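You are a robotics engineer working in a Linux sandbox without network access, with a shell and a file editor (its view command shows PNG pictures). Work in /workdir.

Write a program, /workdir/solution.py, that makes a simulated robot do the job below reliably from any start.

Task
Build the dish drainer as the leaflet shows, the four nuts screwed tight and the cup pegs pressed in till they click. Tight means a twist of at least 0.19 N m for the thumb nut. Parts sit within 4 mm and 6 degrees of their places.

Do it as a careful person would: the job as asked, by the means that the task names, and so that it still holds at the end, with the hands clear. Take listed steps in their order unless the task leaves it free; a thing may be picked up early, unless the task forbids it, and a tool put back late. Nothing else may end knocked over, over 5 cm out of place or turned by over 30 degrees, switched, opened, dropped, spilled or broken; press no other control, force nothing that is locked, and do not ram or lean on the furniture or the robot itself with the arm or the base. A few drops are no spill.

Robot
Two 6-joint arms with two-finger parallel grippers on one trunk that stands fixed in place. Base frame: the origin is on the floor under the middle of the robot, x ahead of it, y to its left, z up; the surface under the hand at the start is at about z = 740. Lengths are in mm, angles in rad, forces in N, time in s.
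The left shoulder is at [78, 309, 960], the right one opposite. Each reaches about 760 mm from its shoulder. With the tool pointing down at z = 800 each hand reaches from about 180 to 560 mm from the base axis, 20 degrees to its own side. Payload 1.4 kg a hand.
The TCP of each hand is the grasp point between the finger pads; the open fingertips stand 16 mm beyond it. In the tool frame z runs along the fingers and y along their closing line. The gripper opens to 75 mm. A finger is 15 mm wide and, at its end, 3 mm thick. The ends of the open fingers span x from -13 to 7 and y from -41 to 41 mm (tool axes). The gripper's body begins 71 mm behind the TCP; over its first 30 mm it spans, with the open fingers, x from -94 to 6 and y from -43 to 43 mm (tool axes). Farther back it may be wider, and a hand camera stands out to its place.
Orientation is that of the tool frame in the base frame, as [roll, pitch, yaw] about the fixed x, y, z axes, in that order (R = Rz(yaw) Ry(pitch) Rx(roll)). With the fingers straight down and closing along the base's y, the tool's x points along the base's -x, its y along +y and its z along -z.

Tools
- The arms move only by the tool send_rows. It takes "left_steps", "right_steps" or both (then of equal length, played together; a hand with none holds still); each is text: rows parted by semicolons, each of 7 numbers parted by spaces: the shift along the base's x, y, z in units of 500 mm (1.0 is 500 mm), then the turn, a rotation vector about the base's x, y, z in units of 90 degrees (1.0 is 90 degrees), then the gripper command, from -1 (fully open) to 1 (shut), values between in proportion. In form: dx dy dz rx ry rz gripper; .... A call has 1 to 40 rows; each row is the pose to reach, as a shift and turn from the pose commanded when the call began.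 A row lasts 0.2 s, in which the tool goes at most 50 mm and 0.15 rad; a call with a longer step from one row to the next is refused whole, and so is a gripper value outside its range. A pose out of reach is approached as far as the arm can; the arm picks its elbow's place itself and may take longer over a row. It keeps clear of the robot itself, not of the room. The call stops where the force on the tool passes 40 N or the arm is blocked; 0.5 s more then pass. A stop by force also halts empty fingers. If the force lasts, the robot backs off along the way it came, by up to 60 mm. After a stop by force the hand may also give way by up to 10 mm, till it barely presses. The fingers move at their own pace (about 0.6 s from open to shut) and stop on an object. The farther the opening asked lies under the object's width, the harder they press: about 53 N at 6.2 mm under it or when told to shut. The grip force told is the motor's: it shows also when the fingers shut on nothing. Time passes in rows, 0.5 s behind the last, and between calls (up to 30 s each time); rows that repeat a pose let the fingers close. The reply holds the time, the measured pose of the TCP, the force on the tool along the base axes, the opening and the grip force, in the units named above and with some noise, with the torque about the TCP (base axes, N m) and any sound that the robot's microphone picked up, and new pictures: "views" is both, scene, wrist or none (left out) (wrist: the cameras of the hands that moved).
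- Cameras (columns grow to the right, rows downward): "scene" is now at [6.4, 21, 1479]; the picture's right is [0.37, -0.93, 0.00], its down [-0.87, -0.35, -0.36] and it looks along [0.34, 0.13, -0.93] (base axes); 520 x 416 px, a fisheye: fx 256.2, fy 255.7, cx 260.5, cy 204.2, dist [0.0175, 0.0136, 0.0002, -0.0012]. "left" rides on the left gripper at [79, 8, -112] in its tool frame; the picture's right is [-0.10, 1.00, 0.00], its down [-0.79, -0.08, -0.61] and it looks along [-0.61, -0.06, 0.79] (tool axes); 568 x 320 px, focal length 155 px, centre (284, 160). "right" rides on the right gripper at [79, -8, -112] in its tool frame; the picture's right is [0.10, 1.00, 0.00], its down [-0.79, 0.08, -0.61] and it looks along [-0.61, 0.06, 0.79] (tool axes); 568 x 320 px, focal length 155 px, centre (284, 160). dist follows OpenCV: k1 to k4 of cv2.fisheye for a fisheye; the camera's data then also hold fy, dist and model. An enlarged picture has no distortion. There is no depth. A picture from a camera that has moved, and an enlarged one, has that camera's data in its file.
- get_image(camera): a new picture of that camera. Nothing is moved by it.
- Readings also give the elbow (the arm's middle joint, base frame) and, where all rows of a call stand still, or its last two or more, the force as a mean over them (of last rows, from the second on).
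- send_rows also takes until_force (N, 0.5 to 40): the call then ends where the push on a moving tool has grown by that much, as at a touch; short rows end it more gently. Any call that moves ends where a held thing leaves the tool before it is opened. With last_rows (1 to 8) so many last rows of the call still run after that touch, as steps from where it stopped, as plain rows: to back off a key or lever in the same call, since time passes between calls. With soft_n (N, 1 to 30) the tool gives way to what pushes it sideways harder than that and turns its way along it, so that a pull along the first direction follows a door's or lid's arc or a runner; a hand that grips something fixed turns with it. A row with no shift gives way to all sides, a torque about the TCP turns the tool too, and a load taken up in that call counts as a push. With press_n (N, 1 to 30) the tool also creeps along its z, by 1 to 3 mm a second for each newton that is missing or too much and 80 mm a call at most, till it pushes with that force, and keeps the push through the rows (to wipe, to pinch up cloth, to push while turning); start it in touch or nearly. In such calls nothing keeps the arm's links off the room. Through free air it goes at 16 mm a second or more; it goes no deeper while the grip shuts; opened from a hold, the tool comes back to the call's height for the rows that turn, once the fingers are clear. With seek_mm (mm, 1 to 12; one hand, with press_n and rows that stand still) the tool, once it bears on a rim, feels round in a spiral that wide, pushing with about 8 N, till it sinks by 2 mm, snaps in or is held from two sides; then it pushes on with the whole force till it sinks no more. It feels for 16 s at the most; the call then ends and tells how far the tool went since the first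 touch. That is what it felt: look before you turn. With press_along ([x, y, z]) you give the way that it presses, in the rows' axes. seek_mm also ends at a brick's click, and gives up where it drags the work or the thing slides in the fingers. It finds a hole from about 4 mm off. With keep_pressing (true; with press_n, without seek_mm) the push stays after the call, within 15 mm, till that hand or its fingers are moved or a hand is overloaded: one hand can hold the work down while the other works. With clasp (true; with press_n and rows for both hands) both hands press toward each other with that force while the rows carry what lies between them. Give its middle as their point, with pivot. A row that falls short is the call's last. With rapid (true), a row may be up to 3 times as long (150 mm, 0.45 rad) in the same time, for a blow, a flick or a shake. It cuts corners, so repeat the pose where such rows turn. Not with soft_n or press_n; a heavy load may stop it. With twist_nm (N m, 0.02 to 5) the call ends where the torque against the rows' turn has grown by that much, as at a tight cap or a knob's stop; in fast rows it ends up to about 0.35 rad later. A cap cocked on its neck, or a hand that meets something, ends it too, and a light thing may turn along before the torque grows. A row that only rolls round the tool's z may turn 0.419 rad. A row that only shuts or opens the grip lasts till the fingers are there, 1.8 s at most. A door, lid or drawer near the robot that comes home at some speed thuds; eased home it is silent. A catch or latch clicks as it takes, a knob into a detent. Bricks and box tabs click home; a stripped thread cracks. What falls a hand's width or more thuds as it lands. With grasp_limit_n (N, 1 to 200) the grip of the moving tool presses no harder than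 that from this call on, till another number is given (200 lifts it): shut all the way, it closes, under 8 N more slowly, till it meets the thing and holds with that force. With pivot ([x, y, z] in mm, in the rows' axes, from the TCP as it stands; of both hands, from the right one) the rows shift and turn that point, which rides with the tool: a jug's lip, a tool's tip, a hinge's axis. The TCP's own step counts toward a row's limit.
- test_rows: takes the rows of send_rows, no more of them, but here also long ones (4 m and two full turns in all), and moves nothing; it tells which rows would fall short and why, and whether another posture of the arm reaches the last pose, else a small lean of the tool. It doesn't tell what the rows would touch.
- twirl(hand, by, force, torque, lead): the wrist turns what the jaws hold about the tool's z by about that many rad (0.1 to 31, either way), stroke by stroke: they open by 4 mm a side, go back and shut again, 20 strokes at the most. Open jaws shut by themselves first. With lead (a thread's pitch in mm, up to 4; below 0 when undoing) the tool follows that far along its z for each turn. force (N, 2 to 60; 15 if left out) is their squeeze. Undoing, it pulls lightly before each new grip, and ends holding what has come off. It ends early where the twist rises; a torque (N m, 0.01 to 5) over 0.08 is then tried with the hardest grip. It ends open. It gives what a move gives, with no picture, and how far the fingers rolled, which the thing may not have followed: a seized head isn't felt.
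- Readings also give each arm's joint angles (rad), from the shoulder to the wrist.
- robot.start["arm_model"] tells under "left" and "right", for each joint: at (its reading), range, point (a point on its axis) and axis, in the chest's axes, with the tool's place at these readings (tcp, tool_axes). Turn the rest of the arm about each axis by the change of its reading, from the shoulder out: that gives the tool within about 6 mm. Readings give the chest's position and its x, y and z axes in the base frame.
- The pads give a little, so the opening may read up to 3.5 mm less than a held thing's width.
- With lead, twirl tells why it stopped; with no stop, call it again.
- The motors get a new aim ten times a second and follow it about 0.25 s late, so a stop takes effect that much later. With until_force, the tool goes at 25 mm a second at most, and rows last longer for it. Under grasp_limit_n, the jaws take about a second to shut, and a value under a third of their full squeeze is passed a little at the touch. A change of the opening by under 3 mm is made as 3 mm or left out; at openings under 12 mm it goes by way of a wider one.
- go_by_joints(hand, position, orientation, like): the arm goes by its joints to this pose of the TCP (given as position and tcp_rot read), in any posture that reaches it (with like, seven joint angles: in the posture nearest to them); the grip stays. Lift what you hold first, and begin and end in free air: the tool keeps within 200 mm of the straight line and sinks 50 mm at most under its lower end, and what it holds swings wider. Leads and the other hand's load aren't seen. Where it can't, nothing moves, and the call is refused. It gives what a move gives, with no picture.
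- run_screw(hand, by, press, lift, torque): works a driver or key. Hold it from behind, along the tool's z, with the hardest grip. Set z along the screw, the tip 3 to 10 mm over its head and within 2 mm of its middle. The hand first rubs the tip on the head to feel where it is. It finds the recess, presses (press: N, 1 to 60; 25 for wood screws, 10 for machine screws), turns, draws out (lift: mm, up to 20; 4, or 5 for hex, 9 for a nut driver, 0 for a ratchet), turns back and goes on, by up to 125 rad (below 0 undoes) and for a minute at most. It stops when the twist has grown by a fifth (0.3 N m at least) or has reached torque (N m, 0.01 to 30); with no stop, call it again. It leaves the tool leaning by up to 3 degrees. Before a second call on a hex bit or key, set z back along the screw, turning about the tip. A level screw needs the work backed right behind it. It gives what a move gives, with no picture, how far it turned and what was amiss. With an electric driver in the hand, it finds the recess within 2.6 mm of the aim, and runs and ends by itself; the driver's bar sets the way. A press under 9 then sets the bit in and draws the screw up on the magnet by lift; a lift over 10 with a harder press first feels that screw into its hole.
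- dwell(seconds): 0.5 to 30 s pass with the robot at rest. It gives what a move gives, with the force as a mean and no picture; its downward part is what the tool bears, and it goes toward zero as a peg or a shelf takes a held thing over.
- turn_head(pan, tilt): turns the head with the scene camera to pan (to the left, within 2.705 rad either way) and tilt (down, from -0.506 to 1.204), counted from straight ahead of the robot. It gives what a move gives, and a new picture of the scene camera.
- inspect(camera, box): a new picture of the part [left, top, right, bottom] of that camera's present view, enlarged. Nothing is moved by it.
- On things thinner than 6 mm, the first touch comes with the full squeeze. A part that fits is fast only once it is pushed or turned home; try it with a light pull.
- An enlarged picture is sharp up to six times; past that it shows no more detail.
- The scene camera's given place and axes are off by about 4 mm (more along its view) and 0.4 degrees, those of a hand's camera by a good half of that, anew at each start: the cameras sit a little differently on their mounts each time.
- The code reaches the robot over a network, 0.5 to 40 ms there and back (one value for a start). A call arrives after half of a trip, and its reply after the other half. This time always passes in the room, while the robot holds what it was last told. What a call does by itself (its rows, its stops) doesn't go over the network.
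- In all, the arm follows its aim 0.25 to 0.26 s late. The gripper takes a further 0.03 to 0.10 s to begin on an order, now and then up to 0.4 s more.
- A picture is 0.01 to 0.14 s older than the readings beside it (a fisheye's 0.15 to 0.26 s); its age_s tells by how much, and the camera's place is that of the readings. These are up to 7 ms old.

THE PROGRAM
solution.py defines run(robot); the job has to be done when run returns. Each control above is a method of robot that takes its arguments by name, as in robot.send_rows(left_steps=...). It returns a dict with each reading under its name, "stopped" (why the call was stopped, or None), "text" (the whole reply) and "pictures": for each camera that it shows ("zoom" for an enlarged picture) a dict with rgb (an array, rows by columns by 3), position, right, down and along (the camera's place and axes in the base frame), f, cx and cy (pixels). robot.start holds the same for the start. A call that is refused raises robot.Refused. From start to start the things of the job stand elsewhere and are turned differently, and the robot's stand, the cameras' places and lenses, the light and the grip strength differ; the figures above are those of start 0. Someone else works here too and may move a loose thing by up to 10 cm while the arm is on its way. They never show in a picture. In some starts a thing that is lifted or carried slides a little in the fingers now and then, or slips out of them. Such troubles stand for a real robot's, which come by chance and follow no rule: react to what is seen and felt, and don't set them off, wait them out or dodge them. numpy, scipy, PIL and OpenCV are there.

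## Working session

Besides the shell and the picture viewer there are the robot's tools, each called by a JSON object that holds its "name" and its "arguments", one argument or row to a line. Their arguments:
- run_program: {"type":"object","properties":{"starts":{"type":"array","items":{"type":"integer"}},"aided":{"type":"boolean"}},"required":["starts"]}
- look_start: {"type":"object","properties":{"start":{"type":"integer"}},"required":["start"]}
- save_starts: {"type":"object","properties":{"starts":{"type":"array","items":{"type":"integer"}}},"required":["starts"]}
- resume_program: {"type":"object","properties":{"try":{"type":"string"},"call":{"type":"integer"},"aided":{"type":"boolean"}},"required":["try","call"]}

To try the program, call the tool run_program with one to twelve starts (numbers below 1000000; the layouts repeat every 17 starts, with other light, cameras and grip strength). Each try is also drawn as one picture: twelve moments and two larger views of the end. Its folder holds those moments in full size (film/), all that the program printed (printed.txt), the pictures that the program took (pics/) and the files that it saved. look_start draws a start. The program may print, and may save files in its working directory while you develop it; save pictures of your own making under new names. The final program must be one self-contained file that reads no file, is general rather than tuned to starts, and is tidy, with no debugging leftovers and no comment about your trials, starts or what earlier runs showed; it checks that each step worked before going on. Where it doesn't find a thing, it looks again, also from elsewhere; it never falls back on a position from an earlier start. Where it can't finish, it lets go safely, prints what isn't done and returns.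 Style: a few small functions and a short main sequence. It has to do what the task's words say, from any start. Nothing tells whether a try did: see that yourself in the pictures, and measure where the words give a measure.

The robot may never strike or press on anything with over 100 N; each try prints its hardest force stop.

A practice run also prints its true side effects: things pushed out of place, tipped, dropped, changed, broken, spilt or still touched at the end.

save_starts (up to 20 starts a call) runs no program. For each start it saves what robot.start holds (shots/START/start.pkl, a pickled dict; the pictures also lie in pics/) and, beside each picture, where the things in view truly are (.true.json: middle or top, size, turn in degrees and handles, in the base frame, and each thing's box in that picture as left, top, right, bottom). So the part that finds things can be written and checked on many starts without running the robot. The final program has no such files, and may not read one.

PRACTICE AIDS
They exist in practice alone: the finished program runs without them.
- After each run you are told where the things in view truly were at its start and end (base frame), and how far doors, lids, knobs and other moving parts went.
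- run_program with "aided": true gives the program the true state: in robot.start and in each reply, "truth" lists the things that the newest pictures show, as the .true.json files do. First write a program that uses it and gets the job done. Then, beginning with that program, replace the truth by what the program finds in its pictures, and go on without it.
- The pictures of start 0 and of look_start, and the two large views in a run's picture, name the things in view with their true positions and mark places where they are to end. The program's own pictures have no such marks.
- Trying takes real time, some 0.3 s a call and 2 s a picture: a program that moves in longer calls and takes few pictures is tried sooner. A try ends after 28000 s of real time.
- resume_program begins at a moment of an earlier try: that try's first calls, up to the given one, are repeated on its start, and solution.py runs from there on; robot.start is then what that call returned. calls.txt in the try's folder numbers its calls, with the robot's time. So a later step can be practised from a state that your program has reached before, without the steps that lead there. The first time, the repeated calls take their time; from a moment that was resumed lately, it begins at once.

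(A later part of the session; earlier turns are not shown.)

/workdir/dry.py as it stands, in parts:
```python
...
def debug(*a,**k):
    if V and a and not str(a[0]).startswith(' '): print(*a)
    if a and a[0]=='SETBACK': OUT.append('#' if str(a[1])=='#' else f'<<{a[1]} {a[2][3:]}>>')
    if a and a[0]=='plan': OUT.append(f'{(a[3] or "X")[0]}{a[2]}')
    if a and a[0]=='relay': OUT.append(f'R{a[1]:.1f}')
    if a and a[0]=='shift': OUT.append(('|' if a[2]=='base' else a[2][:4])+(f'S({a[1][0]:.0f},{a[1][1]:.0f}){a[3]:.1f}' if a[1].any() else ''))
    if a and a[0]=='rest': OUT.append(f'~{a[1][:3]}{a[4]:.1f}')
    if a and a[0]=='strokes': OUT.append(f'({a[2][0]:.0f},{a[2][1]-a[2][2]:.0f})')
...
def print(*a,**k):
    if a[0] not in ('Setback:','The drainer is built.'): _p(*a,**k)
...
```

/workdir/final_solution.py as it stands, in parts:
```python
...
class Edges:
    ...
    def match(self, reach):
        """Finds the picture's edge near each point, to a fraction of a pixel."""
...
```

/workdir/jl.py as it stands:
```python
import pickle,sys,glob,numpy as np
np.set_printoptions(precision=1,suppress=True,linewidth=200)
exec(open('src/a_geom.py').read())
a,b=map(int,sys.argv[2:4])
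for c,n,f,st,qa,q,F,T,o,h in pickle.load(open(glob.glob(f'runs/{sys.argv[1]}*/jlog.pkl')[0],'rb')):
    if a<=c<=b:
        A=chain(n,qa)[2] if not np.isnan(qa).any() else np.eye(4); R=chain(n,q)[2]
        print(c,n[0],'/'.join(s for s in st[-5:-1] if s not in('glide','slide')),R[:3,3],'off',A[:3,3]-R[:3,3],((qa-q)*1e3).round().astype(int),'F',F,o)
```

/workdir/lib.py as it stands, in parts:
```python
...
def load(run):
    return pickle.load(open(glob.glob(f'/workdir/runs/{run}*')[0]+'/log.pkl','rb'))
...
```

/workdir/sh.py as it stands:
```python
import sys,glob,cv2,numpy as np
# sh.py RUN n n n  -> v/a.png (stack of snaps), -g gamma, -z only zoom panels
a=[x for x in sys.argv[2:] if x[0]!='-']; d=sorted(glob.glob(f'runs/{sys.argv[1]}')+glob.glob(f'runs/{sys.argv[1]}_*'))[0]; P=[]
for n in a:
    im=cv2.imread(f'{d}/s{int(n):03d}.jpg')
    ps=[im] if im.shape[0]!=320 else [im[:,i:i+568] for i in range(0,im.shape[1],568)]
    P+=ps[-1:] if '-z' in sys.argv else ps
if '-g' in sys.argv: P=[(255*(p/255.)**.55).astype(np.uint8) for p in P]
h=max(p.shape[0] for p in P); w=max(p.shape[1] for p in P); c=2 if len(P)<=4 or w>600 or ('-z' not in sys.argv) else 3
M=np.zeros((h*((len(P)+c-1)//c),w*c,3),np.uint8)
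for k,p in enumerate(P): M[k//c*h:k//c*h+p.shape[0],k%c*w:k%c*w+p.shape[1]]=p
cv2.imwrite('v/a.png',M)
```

```bash
cd /workdir; sed -n 150,200p runs/067_start216/debug.txt | cut -c1-230; ls runs/067_start216 | head -30; ls runs/067_start216/film
```

```text
find rail 0.6 [388.  153.2 740. ]
   [s24 c326]
CHECKPOINT rail 326
shift [0. 0. 0.] base inf
CHECKPOINT rail1 326
plan rail 1.2 left [388.  153.2 740. ] [ 0.  -2.   8.8]
  look {'rail': 0.86} wrist:[-0.1 -0.  -0.6  0.2  1.5  0.1] rail:[ 0.7 -0.2 -0.   0.   0.   0.5]
   [s25 c331]
  TRUE rail stand [-3.6 -0.6  0. ] tilt 0 
  look {'rail': 0.87} wrist:[-0.1  0.1 -0.2 -1.2  0.  -0.2] rail:[ 0.4  0.4 -0.   0.   0.  -2.2]
   [s26 c338]
  TRUE rail stand [-4. -1.  0.] tilt 0 
  there rail [-0.9  0.4  0.9] [ 0.3  0.4  0.2 -2.8  3.8  1.3]
  lifted rail 23.7 [ 0.7  0.5 -3. ] 0.2
  slide [ 0.  0. -1.] 0.96 0.98
  slide [0. 0. 0.] 0.87 0.87
  look {'rail': 0.96, 'base': 0.86} wrist:[-0.   0.3 -1.4  3.4  2.8  0.4] pinch:[-0.5  0.   0.2  0.3 46.5 -2.2] base:[-0.  -0.3 -0.   0.  -0.   0.3] rail:[-0.   0.   0.1 -0.  -0.   0.1]
   [s27 c352]
  TRUE rail held [-3.3 -0.4  1.5] tilt 3  rel [ 0.6 -1.2  1.5]
  miss [ 0.   0.8  8.7 -6.  52.7  3.8]
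  look {'rail': 0.99, 'base': 0.87} wrist:[ 0.2  0.4  0.1  3.6  0.3 -0.7] pinch:[-0.4  0.   0.   0.3 45.9 -2.2] base:[ 0.2 -0.4 -0.   0.   0.  -0. ] rail:[-0.   0.   0.1 -0.   0.   0. ]
   [s28 c356]
  TRUE rail held [-3.9 -0.4  1.8] tilt 0  rel [ 0.3 -1.4  1.8]
  miss [-1.7  1.7 -2.  -6.3  7.1  4.5]
  look {'rail': 0.97, 'base': 0.86} wrist:[ 0.3  0.5  0.  -1.1  0.4 -2.5] pinch:[-0.5  0.   0.2  0.3 46.5 -1.8] base:[ 0.3 -0.5 -0.   0.   0.  -1. ] rail:[-0.   0.   0.1 -0.  -0.   0.1]
   [s29 c360]
  TRUE rail held [-4.  -0.1  1.3] tilt 0  rel [-0.3 -0.9  1.3]
  miss [ 0.6 -0.   1.5 -1.2 -3.2 -2. ]
  lower 33.1 0 -1.5;  lower 29.1 0 -0.2;  lower 25.6 0 -0.5;  lower 21.9 0 2.1;  lower 20.5 1 9.0;  lower 19.9 2 4.2;  lower 18.8 3 5.6;  lower 17.7 4 5.1;  lower 17.3 5 4.1;  lower 16.9 6 5.2;
  slide [ 0. -0.  1.] 0.75 0.70
  look {'rail': 0.97, 'base': 0.86} wrist:[-0.   0.4 -0.6  3.9 -2.2  1.1] pinch:[ 0.2 -0.  -0.2  0.7 59.4 -0.8] base:[-0.  -0.4 -0.   0.   0.   1. ] rail:[-0.   0.   0.1 -0.  -0.   0.1]
   [s30 c374]
  TRUE rail held [-3.7 -0.8  1.5] tilt 3  rel [ 0.3 -0.3  1.5]
  seated 0 0 [-0.4 -0.3 14.7 -3.5 55.7 -1.5]
  slide [0. 0. 0.] 0.98 0.98
  look {'rail': 0.2, 'base': 0.51} wrist:[ 0.1 -0.5  0.   7.1 -4.1 -5. ] pinch:[ 0.2  0.  -0.3  0.5 70.6 -0.4] base:[ 0.1  0.5 -0.  -0.   0.  -3. ] rail:[ 0.   0.   0.  -0.   0.1 -0.1]
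   [s31 c378]
  TRUE rail held [-4.9 -1.   3.5] tilt 5  rel [-3.8 -5.7  3.5]
  miss [ -3.7  -5.   -2.2 -23.5  80.    5.4]
  look {'rail': 0.39, 'base': 0.4} wrist:[-0.8  0.1  0.4  2.3  2.4 12.9] pinch:[ 0.3  0.  -0.2  0.6 74.6 -0.4] base:[-0.8 -0.1 -0.   0.  -0.   7.3] rail:[ 0.  -0.  -0.  -0.   0.  -0.1]
   [s32 c382]
  TRUE rail held [-5.3 -2.4  3.2] tilt 2  rel [-3.5 -2.9  3.2]
SETBACK the rail or its place is not to be seen ['<lambda>', 'build', 'do_step', 'add_next', '<genexpr>', 'add_part', 'carry', 'give', 'insert', 'line_up', 'g', 'sight'] 382
RESYNC [ 4.8 -2.6  5.2 15.9 19.  -2.3] 385
HEARD ['heard: thud, thud']
check base 0.0 [343.9 -22.7 740. ]
check hoop holder 0.53 [ 406.  -273.9  740. ]
check peg holder 0.62 [510.5 325.2 740. ]
check divider 0.82 [ 427.  -430.6  740. ]
check pot 0.8 [ 350.5 -499.2  740. ]
check nut 0.8 [ 329.6 -384.1  740. ]
calls.txt
debug.txt
film
film.png
jlog.pkl
looks.pkl
pics
printed.txt
rail.pkl
rail1.pkl
rail2.pkl
s000.jpg
s001.jpg
s002.jpg
s003.jpg
s004.jpg
s005.jpg
s006.jpg
s007.jpg
s008.jpg
s009.jpg
s010.jpg
s011.jpg
s012.jpg
s013.jpg
s014.jpg
s015.jpg
s016.jpg
s017.jpg
s018.jpg
00_0s.png
01_38s.png
02_81s.png
03_111s.png
04_164s.png
05_210s.png
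06_295s.png
07_366s.png
08_482s.png
09_587s.png
10_652s.png
11_664s.png
```

```bash
cd /workdir; python jl.py 067_start216 358 388; python sh.py 067_start216 29 30 31 32
```

```text
358 l carry/give/insert/line_up [344.5  24.  806. ] off [-0.7  0.3  0.2] [  1  -7  12 -10   2   2] F [ 0.3 -1.  -1.1] 23.7
359 l line_up/g/sight/view [344.3  24.  805.9] off [-0.5  0.3  0.3] [ 1 -7 11 -9  2  2] F [ 0.8 -1.4 -0.5] 23.7
361 l insert/line_up [342.7  24.2 804.7] off [0.6 0.  0.9] [ 0 -7  7 -8  3  3] F [ 2.  -1.6 -0.7] 23.7
362 l carry/give/insert/lower [343.2  24.2 800.7] off [0.1 0.  0.9] [-1 -7  7 -6 -2  2] F [ 2.2 -1.4 -1.5] 23.7
363 l carry/give/insert/lower [343.5  24.2 796.7] off [-0.2  0.   0.8] [ 0 -8  9 -7 -2 -2] F [ 1.9 -1.7 -0.2] 23.7
364 l carry/give/insert/lower [344.4  24.7 793. ] off [-1.1 -0.5  0.6] [ 4 -6  9 -7  3  2] F [ 1.7 -1.4 -0.5] 23.7
365 l carry/give/insert/lower [343.7  24.3 789.3] off [-0.4 -0.1 -1.3] [  2  -2   9 -11   2   0] F [-1.4  1.9  2.1] 23.7
366 l carry/give/insert/lower [343.9  25.7 788.1] off [-0.6 -1.5 -3.7] [  4   4   9 -20   0   1] F [ 0.5 -0.9  9. ] 23.7
367 l carry/give/insert/lower [344.   25.9 787.6] off [-0.7 -1.7 -2.6] [  0   5   2 -10 -10  -2] F [-1.3  0.2  4.2] 23.7
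368 l carry/give/insert/lower [344.2  25.6 786.5] off [-0.9 -1.4 -2.2] [  0   4   2  -7 -11  -3] F [-0.4 -4.1  5.6] 23.7
369 l carry/give/insert/lower [344.1  25.4 785.3] off [-0.8 -1.2 -2.1] [ 0  3  2 -7 -8 -2] F [-1.  -1.5  5.1] 23.7
370 l carry/give/insert/lower [344.   24.6 784.7] off [-0.7 -0.4 -2.6] [  2   2   9 -14   1   0] F [ 1.4 -1.1  4.1] 23.7
371 l carry/give/insert/lower [343.7  24.3 784.4] off [-0.4 -0.1 -2.6] [  1   0  11 -16   0  -1] F [-2.3  2.1  5.2] 23.7
372 l insert/g/sight/view [343.7  24.4 784.4] off [-0.4 -0.2 -2.6] [  1   1  11 -16   0   0] F [-2.3  2.7  5.5] 23.7
375 l insert/go [341.4  27.7 805.6] off [ 2.3 -3.3  5.1] [  1 -14  -1  -7  -1   1] F [  0.6  -0.9 -10. ] 23.7
376 l line_up/g/sight/view [341.4  27.7 805.7] off [ 2.3 -3.3  5. ] [  1 -14   0  -7  -1   1] F [-0.1 -0.3 -9.6] 23.7
379 l insert/line_up [342.6  31.6 799.6] off [ 3.8 -5.8  4.4] [ -1 -13  -1 -19  -9   1] F [ 2.8 -3.3 -7.7] 23.7
380 l carry/give/insert/line_up [344.5  31.1 800.4] off [ 1.9 -5.3  3.6] [  3 -14   5 -20  -7   2] F [-1.7  1.6 -7.5] 23.7
381 l line_up/g/sight/view [344.5  31.1 800.4] off [ 1.9 -5.3  3.6] [  3 -14   5 -20  -7   2] F [-1.1  1.4 -7.4] 23.7
383 l back_off/relax [343.5  33.7 798.2] off [ 1.  -2.6  2.2] [  0 -10   6 -13  -5   1] F [ 0.8 -1.5 -4.9] 23.7
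384 l back_off/go [340.9  38.1 832.7] off [ 2.6 -4.4  5.5] [  2 -13  -5  -7  -2   1] F [  0.   -0.2 -10.2] 23.7
385 r back_off/relax [ 104.6 -550.2 1026.9] off [-0.   0.1 -0.1] [0 0 1 0 1 2] F [ 0.2  0.1 -0.6] 31.9
387 l park/move/swing [ 261.3  523.7 1096.5] off [-0.6 14.1 -1.1] [-31  -7  18 -57  -4 -25] F [ 1.1 -0.6 -9.3] 23.7
388 l move/go [ 113.2  532.5 1025.6] off [-1.9  5.9 -5. ] [-29  23   2 -18 -30 -26] F [0.7 2.1 0.6] 23.6
```

View /workdir/v/a.png

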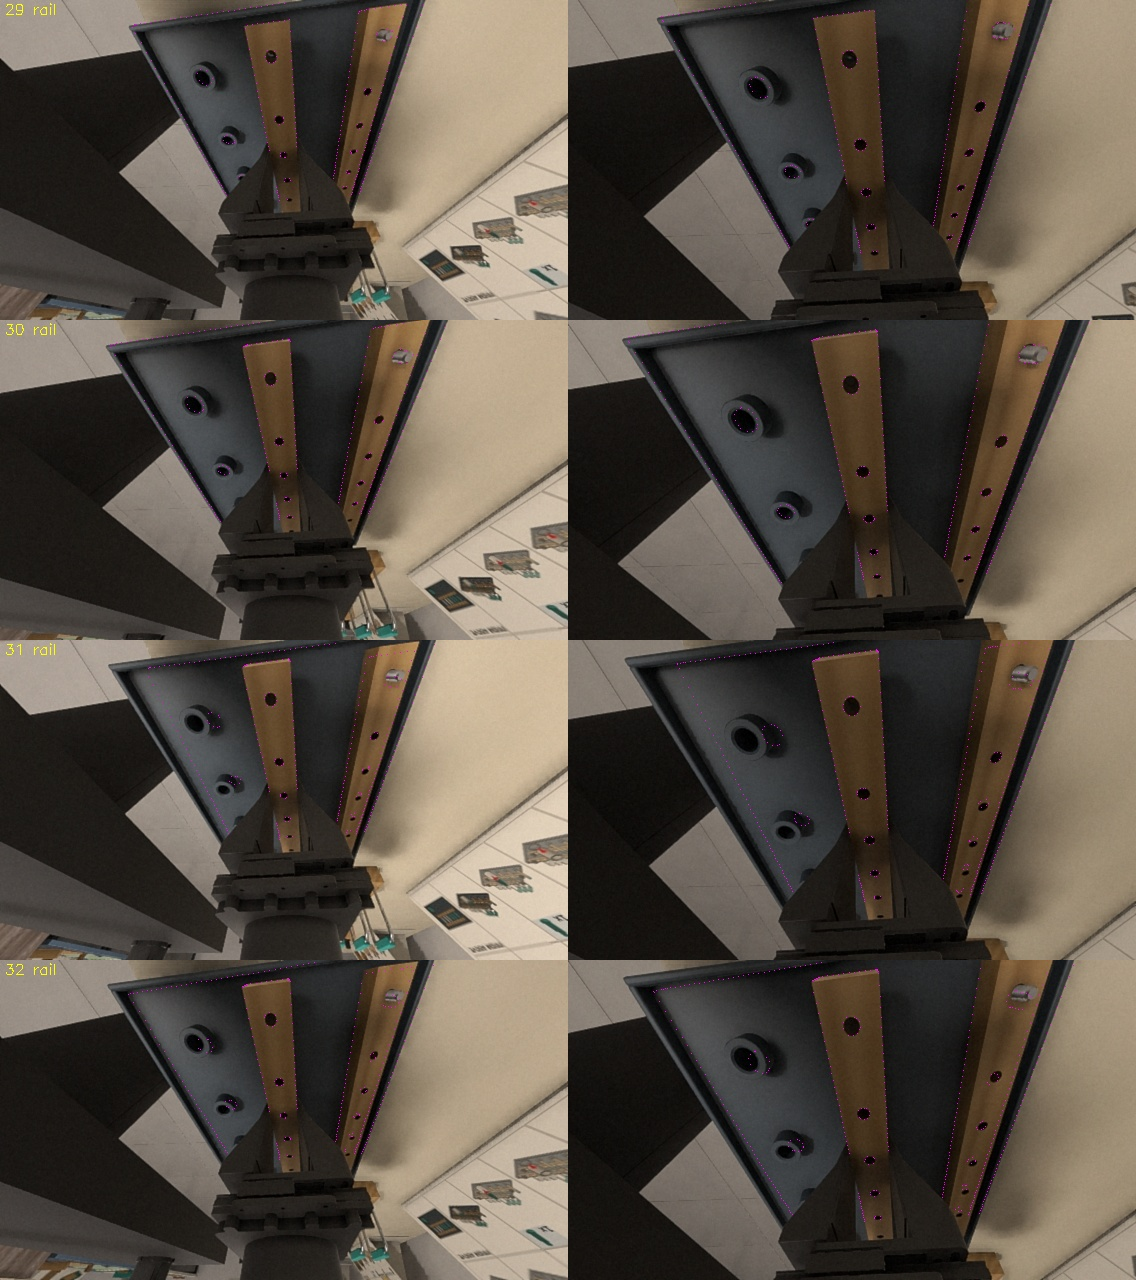

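```bash
cd /workdir; cat jl.py; cat > hk.py <<'E'
import pickle,glob,numpy as np,collections,re,sys
rows=[]
for f in sorted(glob.glob('runs/0[56]*_start*/debug.txt')):
    for l in open(f):
        m=re.match(r'\s+lifted (.*?) ([\d.]+) \[(.*?)\] (-?[\d.]+)',l)
        if m: rows.append((m[1],float(m[3].split()[2]),float(m[4]),f))
for k in sorted({r[0] for r in rows}):
    a=np.array([r[1:3] for r in rows if r[0]==k])
    print(k,len(a),np.percentile(a[:,0],[0,1,5,50,95,100]).round(1),np.percentile(a[:,1],[0,50,95,99,100]).round(1))
for r in sorted(rows,key=lambda r:r[1])[:12]: print(r)
E
python hk.py; grep -n "GRIPS = " -A12 src/*.py | cut -c1-200; grep -n "^FLOOR\|^RAIL\|^STUD\|THREAD" src/b_shapes.py | head
```

```text
import pickle,sys,glob,numpy as np
np.set_printoptions(precision=1,suppress=True,linewidth=200)
exec(open('src/a_geom.py').read())
a,b=map(int,sys.argv[2:4])
for c,n,f,st,qa,q,F,T,o,h in pickle.load(open(glob.glob(f'runs/{sys.argv[1]}*/jlog.pkl')[0],'rb')):
    if a<=c<=b:
        A=chain(n,qa)[2] if not np.isnan(qa).any() else np.eye(4); R=chain(n,q)[2]
        print(c,n[0],'/'.join(s for s in st[-5:-1] if s not in('glide','slide')),R[:3,3],'off',A[:3,3]-R[:3,3],((qa-q)*1e3).round().astype(int),'F',F,o)
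divider 96 [-3.1 -2.6 -2.6 -1.6 -0.7  0.8] [-1.3  1.   2.4  2.9  3.1]
low hoop 218 [-3.3 -3.1 -2.7 -1.9 -0.9 -0.2] [-0.8  1.1  2.3  3.1  4.2]
nut 485 [-4.4 -2.9 -2.7 -1.8 -0.7  1.7] [-1.1  1.   2.3  2.8  3.4]
peg 206 [-3.3 -2.8 -2.5 -1.6 -0.3  0.7] [-1.3  1.1  2.6  3.1  3.5]
pot 97 [-3.3 -3.2 -2.8 -1.9 -0.8 -0.6] [0.  1.7 4.2 4.5 4.9]
rail 207 [-3.7 -3.6 -3.4 -2.5 -1.5 -0.9] [-1.9  1.8  3.1  4.   4.2]
tall hoop 245 [-3.6 -3.3 -3.  -1.8 -0.4  1. ] [-1.9  1.4  2.8  3.7  4.3]
('nut', -4.4, 0.7, 'runs/054_start110/debug.txt')
('rail', -3.7, 2.3, 'runs/059_start165/debug.txt')
('rail', -3.7, 0.8, 'runs/067_start220/debug.txt')
('tall hoop', -3.6, 2.8, 'runs/052_start51/debug.txt')
('rail', -3.6, 2.1, 'runs/053_start97/debug.txt')
('rail', -3.6, 1.8, 'runs/060_start6/debug.txt')
('rail', -3.6, 0.4, 'runs/065_start189/debug.txt')
('rail', -3.5, 1.4, 'runs/052_start52/debug.txt')
('rail', -3.5, 0.7, 'runs/058_start152/debug.txt')
('rail', -3.5, 1.8, 'runs/059_start165/debug.txt')
('rail', -3.5, 0.8, 'runs/065_start196/debug.txt')
('rail', -3.4, 2.1, 'runs/052_start65/debug.txt')
src/f_plan.py:8:GRIPS = {"rail": Grip((11,), 36, 24, (0,), BOTH_WAYS, (0, 25, -25, 50, -50, 105, -105), [], 15, 37, None, 6),
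src/f_plan.py-9-         "nut": Grip((9.5,), 38, 25, (0,), EVERY_WAY, (0,), [], 15, 11, 6, 3),
src/f_plan.py-10-         "tall hoop": Grip((107, 116), 26, 12, (90,), BOTH_WAYS, (0,), [], 36, 27, 20, 10),
src/f_plan.py-11-         "low hoop": Grip((73, 82, 84), 26, 12, (90,), BOTH_WAYS, (0,), [], 36, 27, 20, 10),
src/f_plan.py-12-         "peg": Grip((85,), 34, 16, (0,), EVERY_WAY, (0,), [], 22, 21, 14.5, 9.5),
src/f_plan.py-13-         "pot": Grip((50, 68), 75, 56, (0,), EVERY_WAY, (0,), [], 35, 16, 9.2, 4.6),
src/f_plan.py-14-         "divider": Grip((85,), 40, 22, (0, 90), BOTH_WAYS, (0,), TWIST, 15, 84, 76, 10),
src/f_plan.py-15-         "rim": Grip((17.5,), 20, 4, (0,), BOTH_WAYS, (0, 15, -15, 30, -30), [], 25, 25, None, None)}
src/f_plan.py-16-TILTS = np.radians([-20, -10, 0, 10, 20, 28, 35, 42, 48, 52, 55, 58, 63])
src/f_plan.py-17-SLIDE, ASTRAY, OVERHANG = 9.5, 38.0, {"base": 36, "hoop holder": 90}
src/f_plan.py-18-Transfer = collections.namedtuple("Transfer", "cost hand part take hold")
src/f_plan.py-19-NO_WAY = Transfer(np.inf, None, None, None, None)
src/f_plan.py-20-
56:FLOOR, RIM_TOP, STUD_TOP, SOCKET_TOP, RING_TOP = 8.8, 16.0, 40.3, 24.0, 18.0
57:RAIL_Y, STUD_X = (78.0, -2.0), 125.0
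61:RAIL_HEIGHT, THREAD, HOOP_SPAN = 20.0, 6.2, 80.0
```

```bash
cd /workdir; for f in runs/0[56]*_start*/debug.txt; do awk -v F=$f '/^plan /{k=$2} /seated/{ if (k=="rail") print F, $0}' $f; done | awk '{s=$0; gsub(/[\[\]]/," ",s); split(s,a," "); if (a[7]>4) print}' | cut -c1-120
```

```text
runs/052_start52/debug.txt   seated 0 0 [ 5.8  2.7 32.7  8.3  5.3 -4.3]
runs/052_start52/debug.txt   seated 0 0 [ 4.8  1.2 32.5  3.   5.7 -7.8]
runs/052_start52/debug.txt   seated 0 0 [ 5.3  2.8 32.6 12.   5.8 -3.3]
runs/052_start52/debug.txt   seated 0 2.5 [ 6.4  1.5 32.2  8.   4.2 -2.6]
runs/052_start53/debug.txt   seated 0 0 [ 3.   1.6 32.4  3.3  8.7 -6.2]
runs/052_start53/debug.txt   seated 0 0 [-0.8  1.6 30.6  3.9 -9.4  5.3]
runs/052_start61/debug.txt   seated 0 0 [ 0.1  0.4 19.8 -2.4  0.6  0.2]
runs/053_start88/debug.txt   seated 0 0 [ 4.3 -1.8 31.  -2.4 -3.2 -0.7]
runs/053_start88/debug.txt   seated 0 0 [ 4.8 -1.7 30.3 -3.3 -6.5  2.1]
runs/053_start88/debug.txt   seated 0 0 [ 1.4 -1.3 30.1 -8.4 -8.7 -7.1]
runs/053_start88/debug.txt   seated 0 2.5 [ 5.1 -2.2 33.1 -0.5  2.5  4.6]
runs/053_start94/debug.txt   seated 0 5 [-1.9  0.8 26.   7.1 49.   3.2]
runs/054_start110/debug.txt   seated 0 0 [-1.3  0.6 32.5  5.7 41.3  4.5]
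runs/054_start110/debug.txt   seated 0 0 [ 0.1  1.3 32.3  0.3 34.4 -6.3]
runs/054_start110/debug.txt   seated 0 0 [ 0.   1.2 32.6  4.9 30.7 -1. ]
runs/054_start110/debug.txt   seated 0 2.5 [ 3.1 -0.3 27.2 -4.  50.7  1.3]
runs/054_start111/debug.txt   seated 0 0 [-2.2  3.1  5.2  7.6 21.1 -6.1]
runs/054_start116/debug.txt   seated 0 0 [-1.3  0.2  4.1 -3.3 36.5 -3.7]
runs/054_start116/debug.txt   seated 0 0 [ 4.1  2.9 30.2  3.3  4.2 -4.1]
runs/058_start137/debug.txt   seated 0 0 [ 3.  -0.4 35.8  3.8  8.  -3.8]
runs/058_start144/debug.txt   seated 0 0 [-0.7  0.   4.2 -3.5 -2.2 -8.1]
runs/059_start165/debug.txt   seated 0 0 [ -0.1   0.1   5.3   4.2 -27.4  -4.3]
runs/059_start167/debug.txt   seated 0 0 [ 0.3  0.8 27.4  0.2 19.7 -6.4]
runs/059_start167/debug.txt   seated 0 0 [ 0.3  0.9 26.9  3.9 17.8 -4.4]
runs/059_start167/debug.txt   seated 0 0 [ 0.2  0.9 26.5  1.9 16.1 -6.4]
runs/059_start167/debug.txt   seated 0 2.5 [ 7.   1.5 29.4  7.4  4.4 -6. ]
runs/059_start167/debug.txt   seated 0 -2.5 [-0.5  1.6 25.2  0.9 23.4 -4. ]
runs/059_start167/debug.txt   seated 0 5 [  9.9   0.1  28.8   7.4   2.1 -10. ]
runs/059_start167/debug.txt   seated 0 -5 [-1.3  1.8 24.6  3.3 15.6 -0.8]
runs/059_start167/debug.txt   seated 0 0 [ 3.9  2.  25.9  7.8 -0.8 -7.1]
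runs/061_start172/debug.txt   seated 0 0 [ 4.2  1.9 31.6  2.9  5.4 -8. ]
runs/061_start173/debug.txt   seated 0 0 [ 3.6 -1.1 31.7 -5.6 -0.5  2.2]
runs/065_start190/debug.txt   seated 0 0 [  2.6  -0.7  30.5  -1.7 -11.5   3.9]
runs/065_start190/debug.txt   seated 0 0 [  4.6  -0.9  30.2  -5.5 -10.3   5. ]
runs/065_start190/debug.txt   seated 0 0 [  2.9  -1.9  30.   -8.4 -11.7   4.6]
runs/065_start190/debug.txt   seated 0 2.5 [  9.   -1.1  30.5 -10.6  -5.7   2.8]
runs/065_start190/debug.txt   seated 0 -2.5 [  0.9  -1.3  29.8  -1.  -10.4   4. ]
runs/065_start190/debug.txt   seated 0 5 [  9.8  -1.3  29.7  -3.3 -10.4   3.2]
runs/065_start190/debug.txt   seated 0 -5 [ 1.4 -1.6 30.  -3.9 -7.2  2.9]
runs/067_start207/debug.txt   seated 0 0 [-1.  -0.7 20.8  2.5 11.9  0.1]
runs/067_start216/debug.txt   seated 0 0 [-0.4 -0.3 14.7 -3.5 55.7 -1.5]
runs/067_start218/debug.txt   seated 0 0 [ 2.   2.2 31.6  6.3  3.1 -1.8]
runs/067_start218/debug.txt   seated 0 0 [ 0.9  1.  31.1  8.   2.4 -1.5]
runs/067_start218/debug.txt   seated 0 0 [ 3.8  1.5 30.6  8.2  1.3  0.2]
runs/067_start218/debug.txt   seated 0 2.5 [ 6.5  1.5 30.   8.  -0.3 -3.2]
runs/067_start218/debug.txt   seated 0 0 [ 4.   0.6 32.9  4.5 -1.2  1.2]
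```

```bash
cd /workdir; cat > hk2.py <<'E'
import pickle,glob,numpy as np,collections
rows=collections.defaultdict(list)
for f in sorted(glob.glob('runs/0[56]*_start*/jlog.pkl')):
    try: L=pickle.load(open(f,'rb'))
    except Exception: continue
    for r in L:
        c,n,ff,st,qa,q,F,T,o,h=r
        s='/'.join(s for s in st[-5:-1] if s not in('glide','slide'))
        if h and s in('insert/go','back_off/go','move/go'):
            rows[s].append((float(F[2]),f.split('/')[1],c,h))
for s,v in rows.items():
    v.sort(key=lambda r:r[0]); print(s,len(v),v[:12])
E
python hk2.py
```

```text
move/go 3267 [(-14.3, '052_start59', 1475, 'peg'), (-11.5, '052_start59', 1428, 'peg'), (-8.9, '052_start59', 1431, 'peg'), (-7.8, '052_start56', 1592, 'peg'), (-7.0, '052_start51', 1664, 'divider'), (-6.3, '059_start167', 831, 'rail'), (-5.5, '053_start98', 1025, 'tall hoop'), (-5.0, '054_start128', 901, 'nut'), (-4.8, '052_start59', 1478, 'peg'), (-4.4, '054_start115', 950, 'tall hoop'), (-4.3, '067_start210', 1309, 'low hoop'), (-4.2, '065_start196', 293, 'rail')]
insert/go 637 [(-10.0, '067_start216', 375, 'rail'), (-8.5, '054_start118', 1017, 'nut'), (-7.3, '054_start118', 1044, 'nut'), (-7.1, '054_start118', 995, 'nut'), (-6.8, '054_start110', 359, 'rail'), (-6.3, '063_start36', 2027, 'tall hoop'), (-5.9, '063_start36', 1420, 'tall hoop'), (-5.3, '054_start118', 1077, 'nut'), (-4.0, '063_start36', 1798, 'tall hoop'), (-3.7, '063_start36', 2003, 'tall hoop'), (-3.6, '053_start94', 192, 'rail'), (-3.6, '063_start36', 1644, 'tall hoop')]
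back_off/go 55 [(-11.1, '052_start59', 1426, 'peg'), (-10.2, '067_start216', 384, 'rail'), (-9.2, '052_start56', 1590, 'peg'), (-7.9, '059_start167', 829, 'rail'), (-7.6, '065_start196', 279, 'rail'), (-5.3, '058_start145', 192, 'rail'), (-3.3, '059_start167', 902, 'rail'), (-2.9, '052_start51', 1678, 'divider'), (-2.7, '059_start160', 1867, 'divider'), (-2.7, '059_start167', 879, 'rail'), (-2.6, '055_start110', 1810, 'pot'), (-2.2, '050_start2', 1539, 'low hoop')]
```

```bash
cd /workdir; grep -n -E "SETBACK|CHECKPOINT|^plan|^fallen|^lean" runs/067_start218/debug.txt | cut -c1-150 | sed -n 18,70p
```

```text
552:plan nut 14.8 left [726.   93.3 740. ] [125.  78.  35.]
573:SETBACK the nut is not where it was ['<lambda>', 'build', 'do_step', 'add_next', '<genexpr>', 'add_part', 'carry', 'give', 'g', 'look_at'] 1109
581:CHECKPOINT nut 1124
583:CHECKPOINT nut1 1124
584:plan nut 0.4 right [ 429.2 -213.5  740. ] [125.  78.  35.]
637:CHECKPOINT nut0s 1190
654:CHECKPOINT nut0 1292
655:CHECKPOINT tall_hoop 1292
657:CHECKPOINT tall_hoop3 1292
658:plan tall hoop 2.0 right [ 494.6 -299.1  745. ] [-85.   38.    8.8]
690:CHECKPOINT tall_hoop2 1345
691:plan tall hoop inf None [ 537.2 -297.   744.9] [-51.   38.    8.8]
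704:CHECKPOINT tall_hoop2 1368
705:plan tall hoop 2.3 right [ 519.1 -278.4  744.9] [-51.   38.    8.8]
737:CHECKPOINT tall_hoop1 1420
738:plan tall hoop inf None [ 563.  -280.9  744.9] [-17.   38.    8.8]
751:CHECKPOINT tall_hoop1 1449
752:plan tall hoop 1.0 right [ 504.9 -275.9  744.9] [-17.   38.    8.8]
860:SETBACK the tall hoop is not seen where it was ['<lambda>', 'build', 'do_step', 'add_next', '<genexpr>', 'add_part', 'carry', 'give', 'g', 'look_a
867:CHECKPOINT low_hoop 1610
880:CHECKPOINT low_hoop3 1638
881:plan low hoop 2.9 right [ 433.4 -285.6  744.7] [17.  38.   8.8]
913:CHECKPOINT low_hoop2 1690
914:plan low hoop 0.3 right [ 392.7 -284.8  745. ] [51.  38.   8.8]
918:SETBACK the hoop holder is not where it was ['<lambda>', 'build', 'do_step', 'add_next', '<genexpr>', 'add_part', 'carry', 'take', 'approach', 'g'
925:CHECKPOINT low_hoop 1710
927:CHECKPOINT low_hoop2 1710
928:plan low hoop 0.3 right [ 394.  -285.9  744.9] [51.  38.   8.8]
960:CHECKPOINT low_hoop1 1763
961:plan low hoop 0.1 right [ 351.8 -282.8  745.1] [85.  38.   8.8]
965:SETBACK the hoop holder is not where it was ['<lambda>', 'build', 'do_step', 'add_next', '<genexpr>', 'add_part', 'carry', 'take', 'approach', 'g'
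972:CHECKPOINT low_hoop 1783
974:CHECKPOINT low_hoop1 1783
975:plan low hoop 0.1 right [ 351.6 -283.6  745. ] [85.  38.   8.8]
1007:CHECKPOINT low_hoop0 1834
1008:CHECKPOINT peg 1834
1010:CHECKPOINT peg3 1834
1011:plan peg 0.0 left [493.7 323.4 745. ] [ 20.  -66.    8.8]
1048:CHECKPOINT peg2 1892
1049:plan peg 0.0 left [383.4 298.3 745. ] [-45.  -66.    8.8]
1087:CHECKPOINT peg1 1949
1088:plan peg 0.0 left [434.7 313.3 745. ] [-110.   -66.     8.8]
1124:CHECKPOINT peg0 1998
1125:CHECKPOINT pot 1998
1127:CHECKPOINT pot1 1998
1128:plan pot 1.6 right [ 676.8 -290.5  740. ] [100.  -66.    8.8]
1160:CHECKPOINT pot0 2052
1161:CHECKPOINT divider 2052
1163:CHECKPOINT divider1 2052
1164:plan divider inf None [ 764.3 -391.2  740. ] [100.  -66.   12.8]
1184:CHECKPOINT divider1 2088
1185:plan divider 0.8 right [ 600.2 -191.   740. ] [100.  -66.   12.8]
1212:CHECKPOINT divider0 2147
```

```bash
cd /workdir; sed -n 752,880p runs/067_start218/debug.txt | grep -v "^   \[s" | cut -c1-190 | sed -e 's/wrist:\[[^]]*\]//; s/base:\[[^]]*\]//; s/rail:\[[^]]*\]//g'
```

```text
plan tall hoop 1.0 right [ 504.9 -275.9  744.9] [-17.   38.    8.8]
  look {'tall hoop': 0.59, 'hoop holder': 0.58, 'low hoop': 0.26}  hoop holder:[ 1.9 -1.1 -0.   0.   0.  -3.7] tall hoop:[-0.1 -0.1 -0.   1.4  5.7 -3.3] 
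  TRUE tall hoop stand [-3.9 15.4 -0.2] tilt 1 
  look {'tall hoop': 0.64, 'hoop holder': 0.56, 'low hoop': 0.2}  hoop holder:[ 1.2 -0.3 -0.   0.   0.   6.9] tall hoop:[-0.3 -0.1 -0.1  1.4 -1.2 -5.1] l
  TRUE tall hoop stand [-3.  17.6 -0.2] tilt 1 
  there tall hoop [-2.4 -0.3 -0.7] [-0.3 -0.5 -0.4  8.2  3.1  1.3]
  lifted tall hoop 11.2 [-2.5  0.8 -1.8] -0.1
  slide [1.4 0.1 2.6] 0.53 0.56
  slide [1.9 0.  3.5] 0.43 0.39
  look {'tall hoop': 0.51, 'base': 0.9, 'rail': 0.92}  pinch:[ 0.7  0.2 -0.2 -0.6  0.   6.9]  rail:[ 0.   0.   0.   0
  TRUE tall hoop held [ 7.5  2.7 -2. ] tilt 1  rel [-0.9 12.2 -2. ]
  miss [  0.8  -3.3  10.2 -12.7  -3.6  -4.6]
  look {'tall hoop': 0.53, 'base': 0.94, 'rail': 0.94}  pinch:[ 0.9  0.2 -0.2 -1.6  0.   7.3]  rail:[ 0. -0. -0.  0. 
  TRUE tall hoop held [ 7.1  2.  -1.8] tilt 1  rel [-0.2 12.  -1.8]
  miss [ 0.4  0.2 -0.6 -1.4 -2.5 -4.8]
  look {'tall hoop': 0.51, 'base': 0.93, 'rail': 0.97}  pinch:[ 0.9  0.2 -0.3 -1.7  0.   7.6]  rail:[ 0.  0.  0.  0. 
  TRUE tall hoop held [ 7.3  2.1 -1.4] tilt 1  rel [-0.8 12.1 -1.4]
  miss [-0.3 -0.7  0.8 -1.6 -0.5  2.9]
  lower 23.0 0 -0.3;  lower 19.2 0 0.1;  lower 18.0 1 6.1;  lower 17.6 2 3.7;  lower 17.8 3 7.0;  lower 17.7 4 5.1;  lower 17.5 5 6.2;  lower 17.4 6 4.7;
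  slide [1.9 0.  3.5] 0.50 0.46
  look {'tall hoop': 0.62, 'base': 0.95, 'rail': 0.93}  pinch:[ 0.3  0.1 -0.2 -2.2  0.   4.3]  rail:[ 0. -0. -0.  0. 
  TRUE tall hoop held [ 8.4  2.2 -1.6] tilt 0  rel [-0.6 13.1 -1.6]
  seated 0 0 [-0.5  3.3 18.6 15.8  5.4  0.1]
  slide [1.9 0.  3.5] 0.47 0.44
  look {'tall hoop': 0.54, 'base': 0.92, 'rail': 0.92}  pinch:[ 0.3 -0.   0.  -1.6  0.  -0.2]  rail:[ 0.  0.  0.  0. 
  TRUE tall hoop held [ 6.8  1.7 -0. ] tilt 1  rel [-0.5 11.5 -0. ]
  miss [-0.2  1.4  3.2  9.8  4.4  2. ]
  look {'tall hoop': 0.59, 'base': 0.92, 'rail': 0.96}  pinch:[ 0.3 -0.   0.   1.   0.   0.2]  rail:[ 0. -0.  0.  0. 
  TRUE tall hoop held [ 6.6  2.  -0.2] tilt 1  rel [-0.7 11.3 -0.2]
  miss [ 0.9 -0.5 -1.  -1.3 -3.3 -2.3]
  look {'tall hoop': 0.59, 'base': 0.91, 'rail': 0.93}  pinch:[ 0.5 -0.   0.   1.5  0.   0.8]  rail:[ 0. -0.  0.  0. 
  TRUE tall hoop held [ 6.4  1.8 -0.3] tilt 1  rel [-0.7 11.2 -0.3]
  miss [-0.2  0.6  0.9  0.5  0.4 -3.8]
  lower 24.3 0 0.2;  lower 20.7 0 -0.5;  lower 19.7 1 3.8;  lower 19.3 2 2.8;  lower 19.5 3 5.2;  lower 19.3 4 5.0;  lower 19.1 5 3.1;  lower 19.3 6 2.8;
  slide [1.9 0.  3.5] 0.53 0.53
  look {'tall hoop': 0.61, 'base': 0.94, 'rail': 0.94}  pinch:[ 0.2  0.  -0.1 -0.2  0.   2.1]  rail:[ 0.  0. -0.  0. 
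  TRUE tall hoop held [ 6.9  1.8 -0.3] tilt 1  rel [-0.5 11.6 -0.3]
  seated 0 0 [-0.2  1.4 19.9  7.2  2.6  4.1]
  slide [1.9 0.  3.5] 0.48 0.46
  look {'tall hoop': 0.55, 'base': 0.91, 'rail': 0.95}  pinch:[ 0.3 -0.   0.   1.3  0.   0.7]  rail:[ 0.  0.  0.  0. 
  TRUE tall hoop held [ 6.1  1.9 -0.4] tilt 1  rel [-1.  10.9 -0.4]
  miss [ 0.6  0.3  1.8  2.4 -1.3  2.8]
  look {'tall hoop': 0.58, 'base': 0.93, 'rail': 0.95}  pinch:[ 0.2 -0.  -0.   1.4  0.   0.9]  rail:[ 0. -0.  0.  0. 
  TRUE tall hoop held [ 6.5  2.4 -0.3] tilt 1  rel [-1.1 11.5 -0.3]
  miss [ 1.6 -0.3 -0.1 -0.9 -4.6 -0.2]
  look {'tall hoop': 0.57, 'base': 0.92, 'rail': 0.94}  pinch:[ 0.2 -0.   0.   1.3 -0.  -1.1]  rail:[-0. -0.  0.  0. 
  TRUE tall hoop held [ 5.7  2.  -0.6] tilt 1  rel [-0.8 10.7 -0.6]
  miss [-1.5  0.9  1.6 -1.4  3.  -2.8]
  lower 23.1 0 0.1;  lower 20.1 0 1.6;  lower 19.1 1 3.0;  lower 19.1 2 3.9;  lower 19.1 3 4.2;  lower 19.4 4 5.2;  lower 19.0 5 0.7;  lower 19.0 6 1.1;
  slide [1.9 0.  3.5] 0.52 0.50
  look {'tall hoop': 0.6, 'base': 0.92, 'rail': 0.94}  pinch:[ 0.2 -0.   0.  -0.6  0.  -0.5]  rail:[ 0.  0. -0.  0. -
  TRUE tall hoop held [ 6.5  1.7 -0.5] tilt 1  rel [-0.3 11.3 -0.5]
  seated 0 0 [ 0.1  2.1 19.7  8.8  0.6  3.7]
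  slide [1.9 0.  3.5] 0.50 0.47
  look {'tall hoop': 0.58, 'base': 0.92, 'rail': 0.94}  pinch:[ 0.2 -0.  -0.   0.3  0.  -0.1]  rail:[ 0.  0.  0.  0. 
  TRUE tall hoop held [ 5.6  1.1 -0.7] tilt 1  rel [-0.1 10.5 -0.7]
  miss [ 0.7 -1.5  2.5  3.6 -2.1  3.9]
  look {'tall hoop': 0.54, 'base': 0.91, 'rail': 0.91}  pinch:[ 0.3  0.  -0.1 -2.2  0.   0.1]  rail:[ 0.  0.  0.  0. 
  TRUE tall hoop held [ 5.6  2.3 -0.7] tilt 1  rel [-1.1 10.5 -0.7]
  miss [ 0.5  0.3  0.5 -0.6  2.2 -2.4]
  look {'tall hoop': 0.6, 'base': 0.93, 'rail': 0.93}  pinch:[ 0.1 -0.  -0.   0.5  0.  -0.3]  rail:[ 0. -0.  0.  0. -
  TRUE tall hoop held [ 5.5  2.  -0.8] tilt 1  rel [-0.3 10.7 -0.8]
  miss [ 1.8 -0.5 -0.6  0.9 -6.4 -2.5]
  lower 24.0 0 -0.9;  lower 20.7 0 2.4;  lower 19.6 1 2.7;  lower 19.1 2 2.4;  lower 18.8 3 5.2;  lower 18.8 4 2.9;  lower 18.7 5 0.6;  lower 18.7 6 2.8;
  slide [1.9 0.  3.5] 0.52 0.50
  look {'tall hoop': 0.63, 'base': 0.93, 'rail': 0.92}  pinch:[ 0.1  0.  -0.1  0.6 -0.   3. ]  rail:[-0. -0. -0.  0. 
  TRUE tall hoop held [ 5.9  2.5 -0.3] tilt 0  rel [-0.9 10.9 -0.3]
  seated 0 2.5 [-2.6  6.  19.9 11.9  5.1  2.7]
  slide [1.9 0.  3.5] 0.48 0.47
  look {'tall hoop': 0.58, 'base': 0.9, 'rail': 0.93}  pinch:[ 0.4 -0.   0.1  0.6  0.   1. ]  rail:[ 0.  0.  0.  0.  
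  TRUE tall hoop held [ 4.9  1.7 -0.1] tilt 1  rel [-0.3  9.9 -0.1]
  miss [-2.   7.   2.1  4.2 -0.2  1.6]
  look {'tall hoop': 0.59, 'base': 0.91, 'rail': 0.96}  pinch:[ 0.4 -0.   0.1  0.   0.  -1.6]  rail:[ 0.  0. -0.  0. 
  TRUE tall hoop held [ 4.6  1.6 -1.1] tilt 1  rel [-0.2  9.7 -1.1]
  miss [ 1.3  0.5  0.1  0.2 -4.3  4.1]
  look {'tall hoop': 0.6, 'base': 0.93, 'rail': 0.96}  pinch:[ 0.3 -0.   0.1 -0.4  0.   2.6]  rail:[-0. -0. -0.  0.  
  TRUE tall hoop held [ 5.1  2.  -0.4] tilt 1  rel [-0.6 10.2 -0.4]
  miss [-1.5 -0.1  0.8 -1.5  3.3 -7.4]
  lower 24.0 0 -3.0;  lower 20.5 0 -0.9;  lower 14.9 0 -0.6;  lower 10.0 0 0.0;  lower 4.9 0 1.3;  lower 1.3 0 -0.5;  lower -0.2 1 4.9;
  slide [1.9 0.  3.5] 0.52 0.54
  look {'tall hoop': 0.64, 'base': 0.95, 'rail': 0.97}  pinch:[ 0.1 -0.   0.1 -0.9 -0.  -4. ]  rail:[ 0. -0. -0.  0. 
  TRUE tall hoop held [ 5.7  1.9 -1.1] tilt 1  rel [-0.5 10.6 -1.1]
  seated 0 -2.5 [ 1.  -4.2  0.1 -1.2 -1.4  6.3]
  look {'tall hoop': 0.03, 'base': 0.8, 'rail': 0.95}   tall hoop:[ 0.  -0.  -0.   0.6 24.6  0.3] rail:[-0.  0.  0. -
  TRUE tall hoop stand [ 10.6 -13.7   1.8] tilt 15  rel [15.2 15.4  1.8]
SETBACK the tall hoop is not seen where it was ['<lambda>', 'build', 'do_step', 'add_next', '<genexpr>', 'add_part', 'carry', 'give', 'g', 'look_at'] 1597
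check base 0.45 [441.1 -24.3 740. ]
check hoop holder 0.45 [ 404.3 -274.3  740. ]
check peg holder 0.75 [441.2 307.1 740. ]
check divider 0.77 [ 764.3 -391.3  740. ]
check pot 0.68 [ 676.8 -290.3  740. ]
CHECKPOINT low_hoop 1610
shift [ 59.8 -14.8   0. ] hoop holder 0.0006923080196572042
  look {'low hoop': 0.39, 'hoop holder': 0.45}  hoop holder:[-0.2 -0.6 -0.   0.  -0.   0.6] low hoop:[-0.3 -0.5 -0.1  6.5 11.8 -4.3] low hoop:[ 0.   0.  
  TRUE low hoop stand [-5.5  1.9  0.4] tilt 0 
  look {'low hoop': 0.32, 'hoop holder': 0.52}  hoop holder:[ 0.1  1.  -0.  -0.  -0.  -1.4] low hoop:[-0.2 -0.5 -0.1  8.  -1.6  1.6] low hoop:[  0.    0.
  TRUE low hoop stand [-5.7  2.1  0.2] tilt 0 
  there low hoop [ 0.5  0.4 -0.3] [ 0.3 -0.2 -0.5 -3.5  5.3 -1.7]
  pulled hoop holder [2.  3.4 4.7] 11.2 [ 57.4 -14.6   0.6]
  look {'hoop holder': 0.61, 'low hoop': 0.76}  hoop holder:[-0.4  1.3 -0.  -0.   0.  16.5] low hoop:[ 0.   0.  -0.  -0.  17.2 -0. ] low hoop:[ 0.  -0.  
shift [0. 0. 0.] base inf
CHECKPOINT low_hoop3 1638
```

```bash
cd /workdir; sed -n 737,770p runs/067_start218/debug.txt | cut -c1-170 | sed -e 's/wrist:\[[^]]*\]//; s/base:\[[^]]*\]//; s/rail:\[[^]]*\]//g'
```

```text
CHECKPOINT tall_hoop1 1420
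plan tall hoop inf None [ 563.  -280.9  744.9] [-17.   38.    8.8]
relay 2.0283870041487306
shift [-62.3   2.5   0. ] hoop holder 0.0003060581109678136
  look {'low hoop': 0.42, 'hoop holder': 0.46, 'tall hoop': 0.47}  hoop holder:[ 0.5 -1.8 -0.   0.  -0.  -2.6] low hoop:[-0.1 -0.5 -0
   [s146 c1424]
  TRUE low hoop stand [-6.   2.7  0.5] tilt 0 
  look {'low hoop': 0.32, 'hoop holder': 0.53, 'tall hoop': 0.54}  hoop holder:[-0.6  0.8 -0.  -0.  -0.  -0.1] low hoop:[-0.1 -0.3 -0
   [s147 c1431]
  TRUE low hoop stand [-6.4  3.1  0.4] tilt 0 
  there low hoop [-2.1 -0.5 -0.5] [-0.5 -0.7  0.1  3.3  1.6 -3.9]
  pulled hoop holder [ 6.9  0.8 -0.2] 11.2 [-60.3   2.5   0.6]
  look {'hoop holder': 0.64, 'low hoop': 0.8, 'tall hoop': 0.35}  hoop holder:[ 0.3  1.3 -0.  -0.   0.   5.6] low hoop:[ -0.   -0.   
   [s148 c1449]
CHECKPOINT tall_hoop1 1449
plan tall hoop 1.0 right [ 504.9 -275.9  744.9] [-17.   38.    8.8]
  look {'tall hoop': 0.59, 'hoop holder': 0.58, 'low hoop': 0.26}  hoop holder:[ 1.9 -1.1 -0.   0.   0.  -3.7] tall hoop:[-0.1 -0.1 -
   [s149 c1454]
  TRUE tall hoop stand [-3.9 15.4 -0.2] tilt 1 
  look {'tall hoop': 0.64, 'hoop holder': 0.56, 'low hoop': 0.2}  hoop holder:[ 1.2 -0.3 -0.   0.   0.   6.9] tall hoop:[-0.3 -0.1 -0
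   [s150 c1460]
  TRUE tall hoop stand [-3.  17.6 -0.2] tilt 1 
  there tall hoop [-2.4 -0.3 -0.7] [-0.3 -0.5 -0.4  8.2  3.1  1.3]
  lifted tall hoop 11.2 [-2.5  0.8 -1.8] -0.1
  slide [1.4 0.1 2.6] 0.53 0.56
  slide [1.9 0.  3.5] 0.43 0.39
  look {'tall hoop': 0.51, 'base': 0.9, 'rail': 0.92}  pinch:[ 0.7  0.2 -0.2 -0.6  0.   6.9]  rai
   [s151 c1474]
  TRUE tall hoop held [ 7.5  2.7 -2. ] tilt 1  rel [-0.9 12.2 -2. ]
  miss [  0.8  -3.3  10.2 -12.7  -3.6  -4.6]
  look {'tall hoop': 0.53, 'base': 0.94, 'rail': 0.94}  pinch:[ 0.9  0.2 -0.2 -1.6  0.   7.3]  ra
   [s152 c1478]
  TRUE tall hoop held [ 7.1  2.  -1.8] tilt 1  rel [-0.2 12.  -1.8]
  miss [ 0.4  0.2 -0.6 -1.4 -2.5 -4.8]
```

```bash
cd /workdir; python sh.py 067_start218 147 148 149 151
```

```text
(no output)
```

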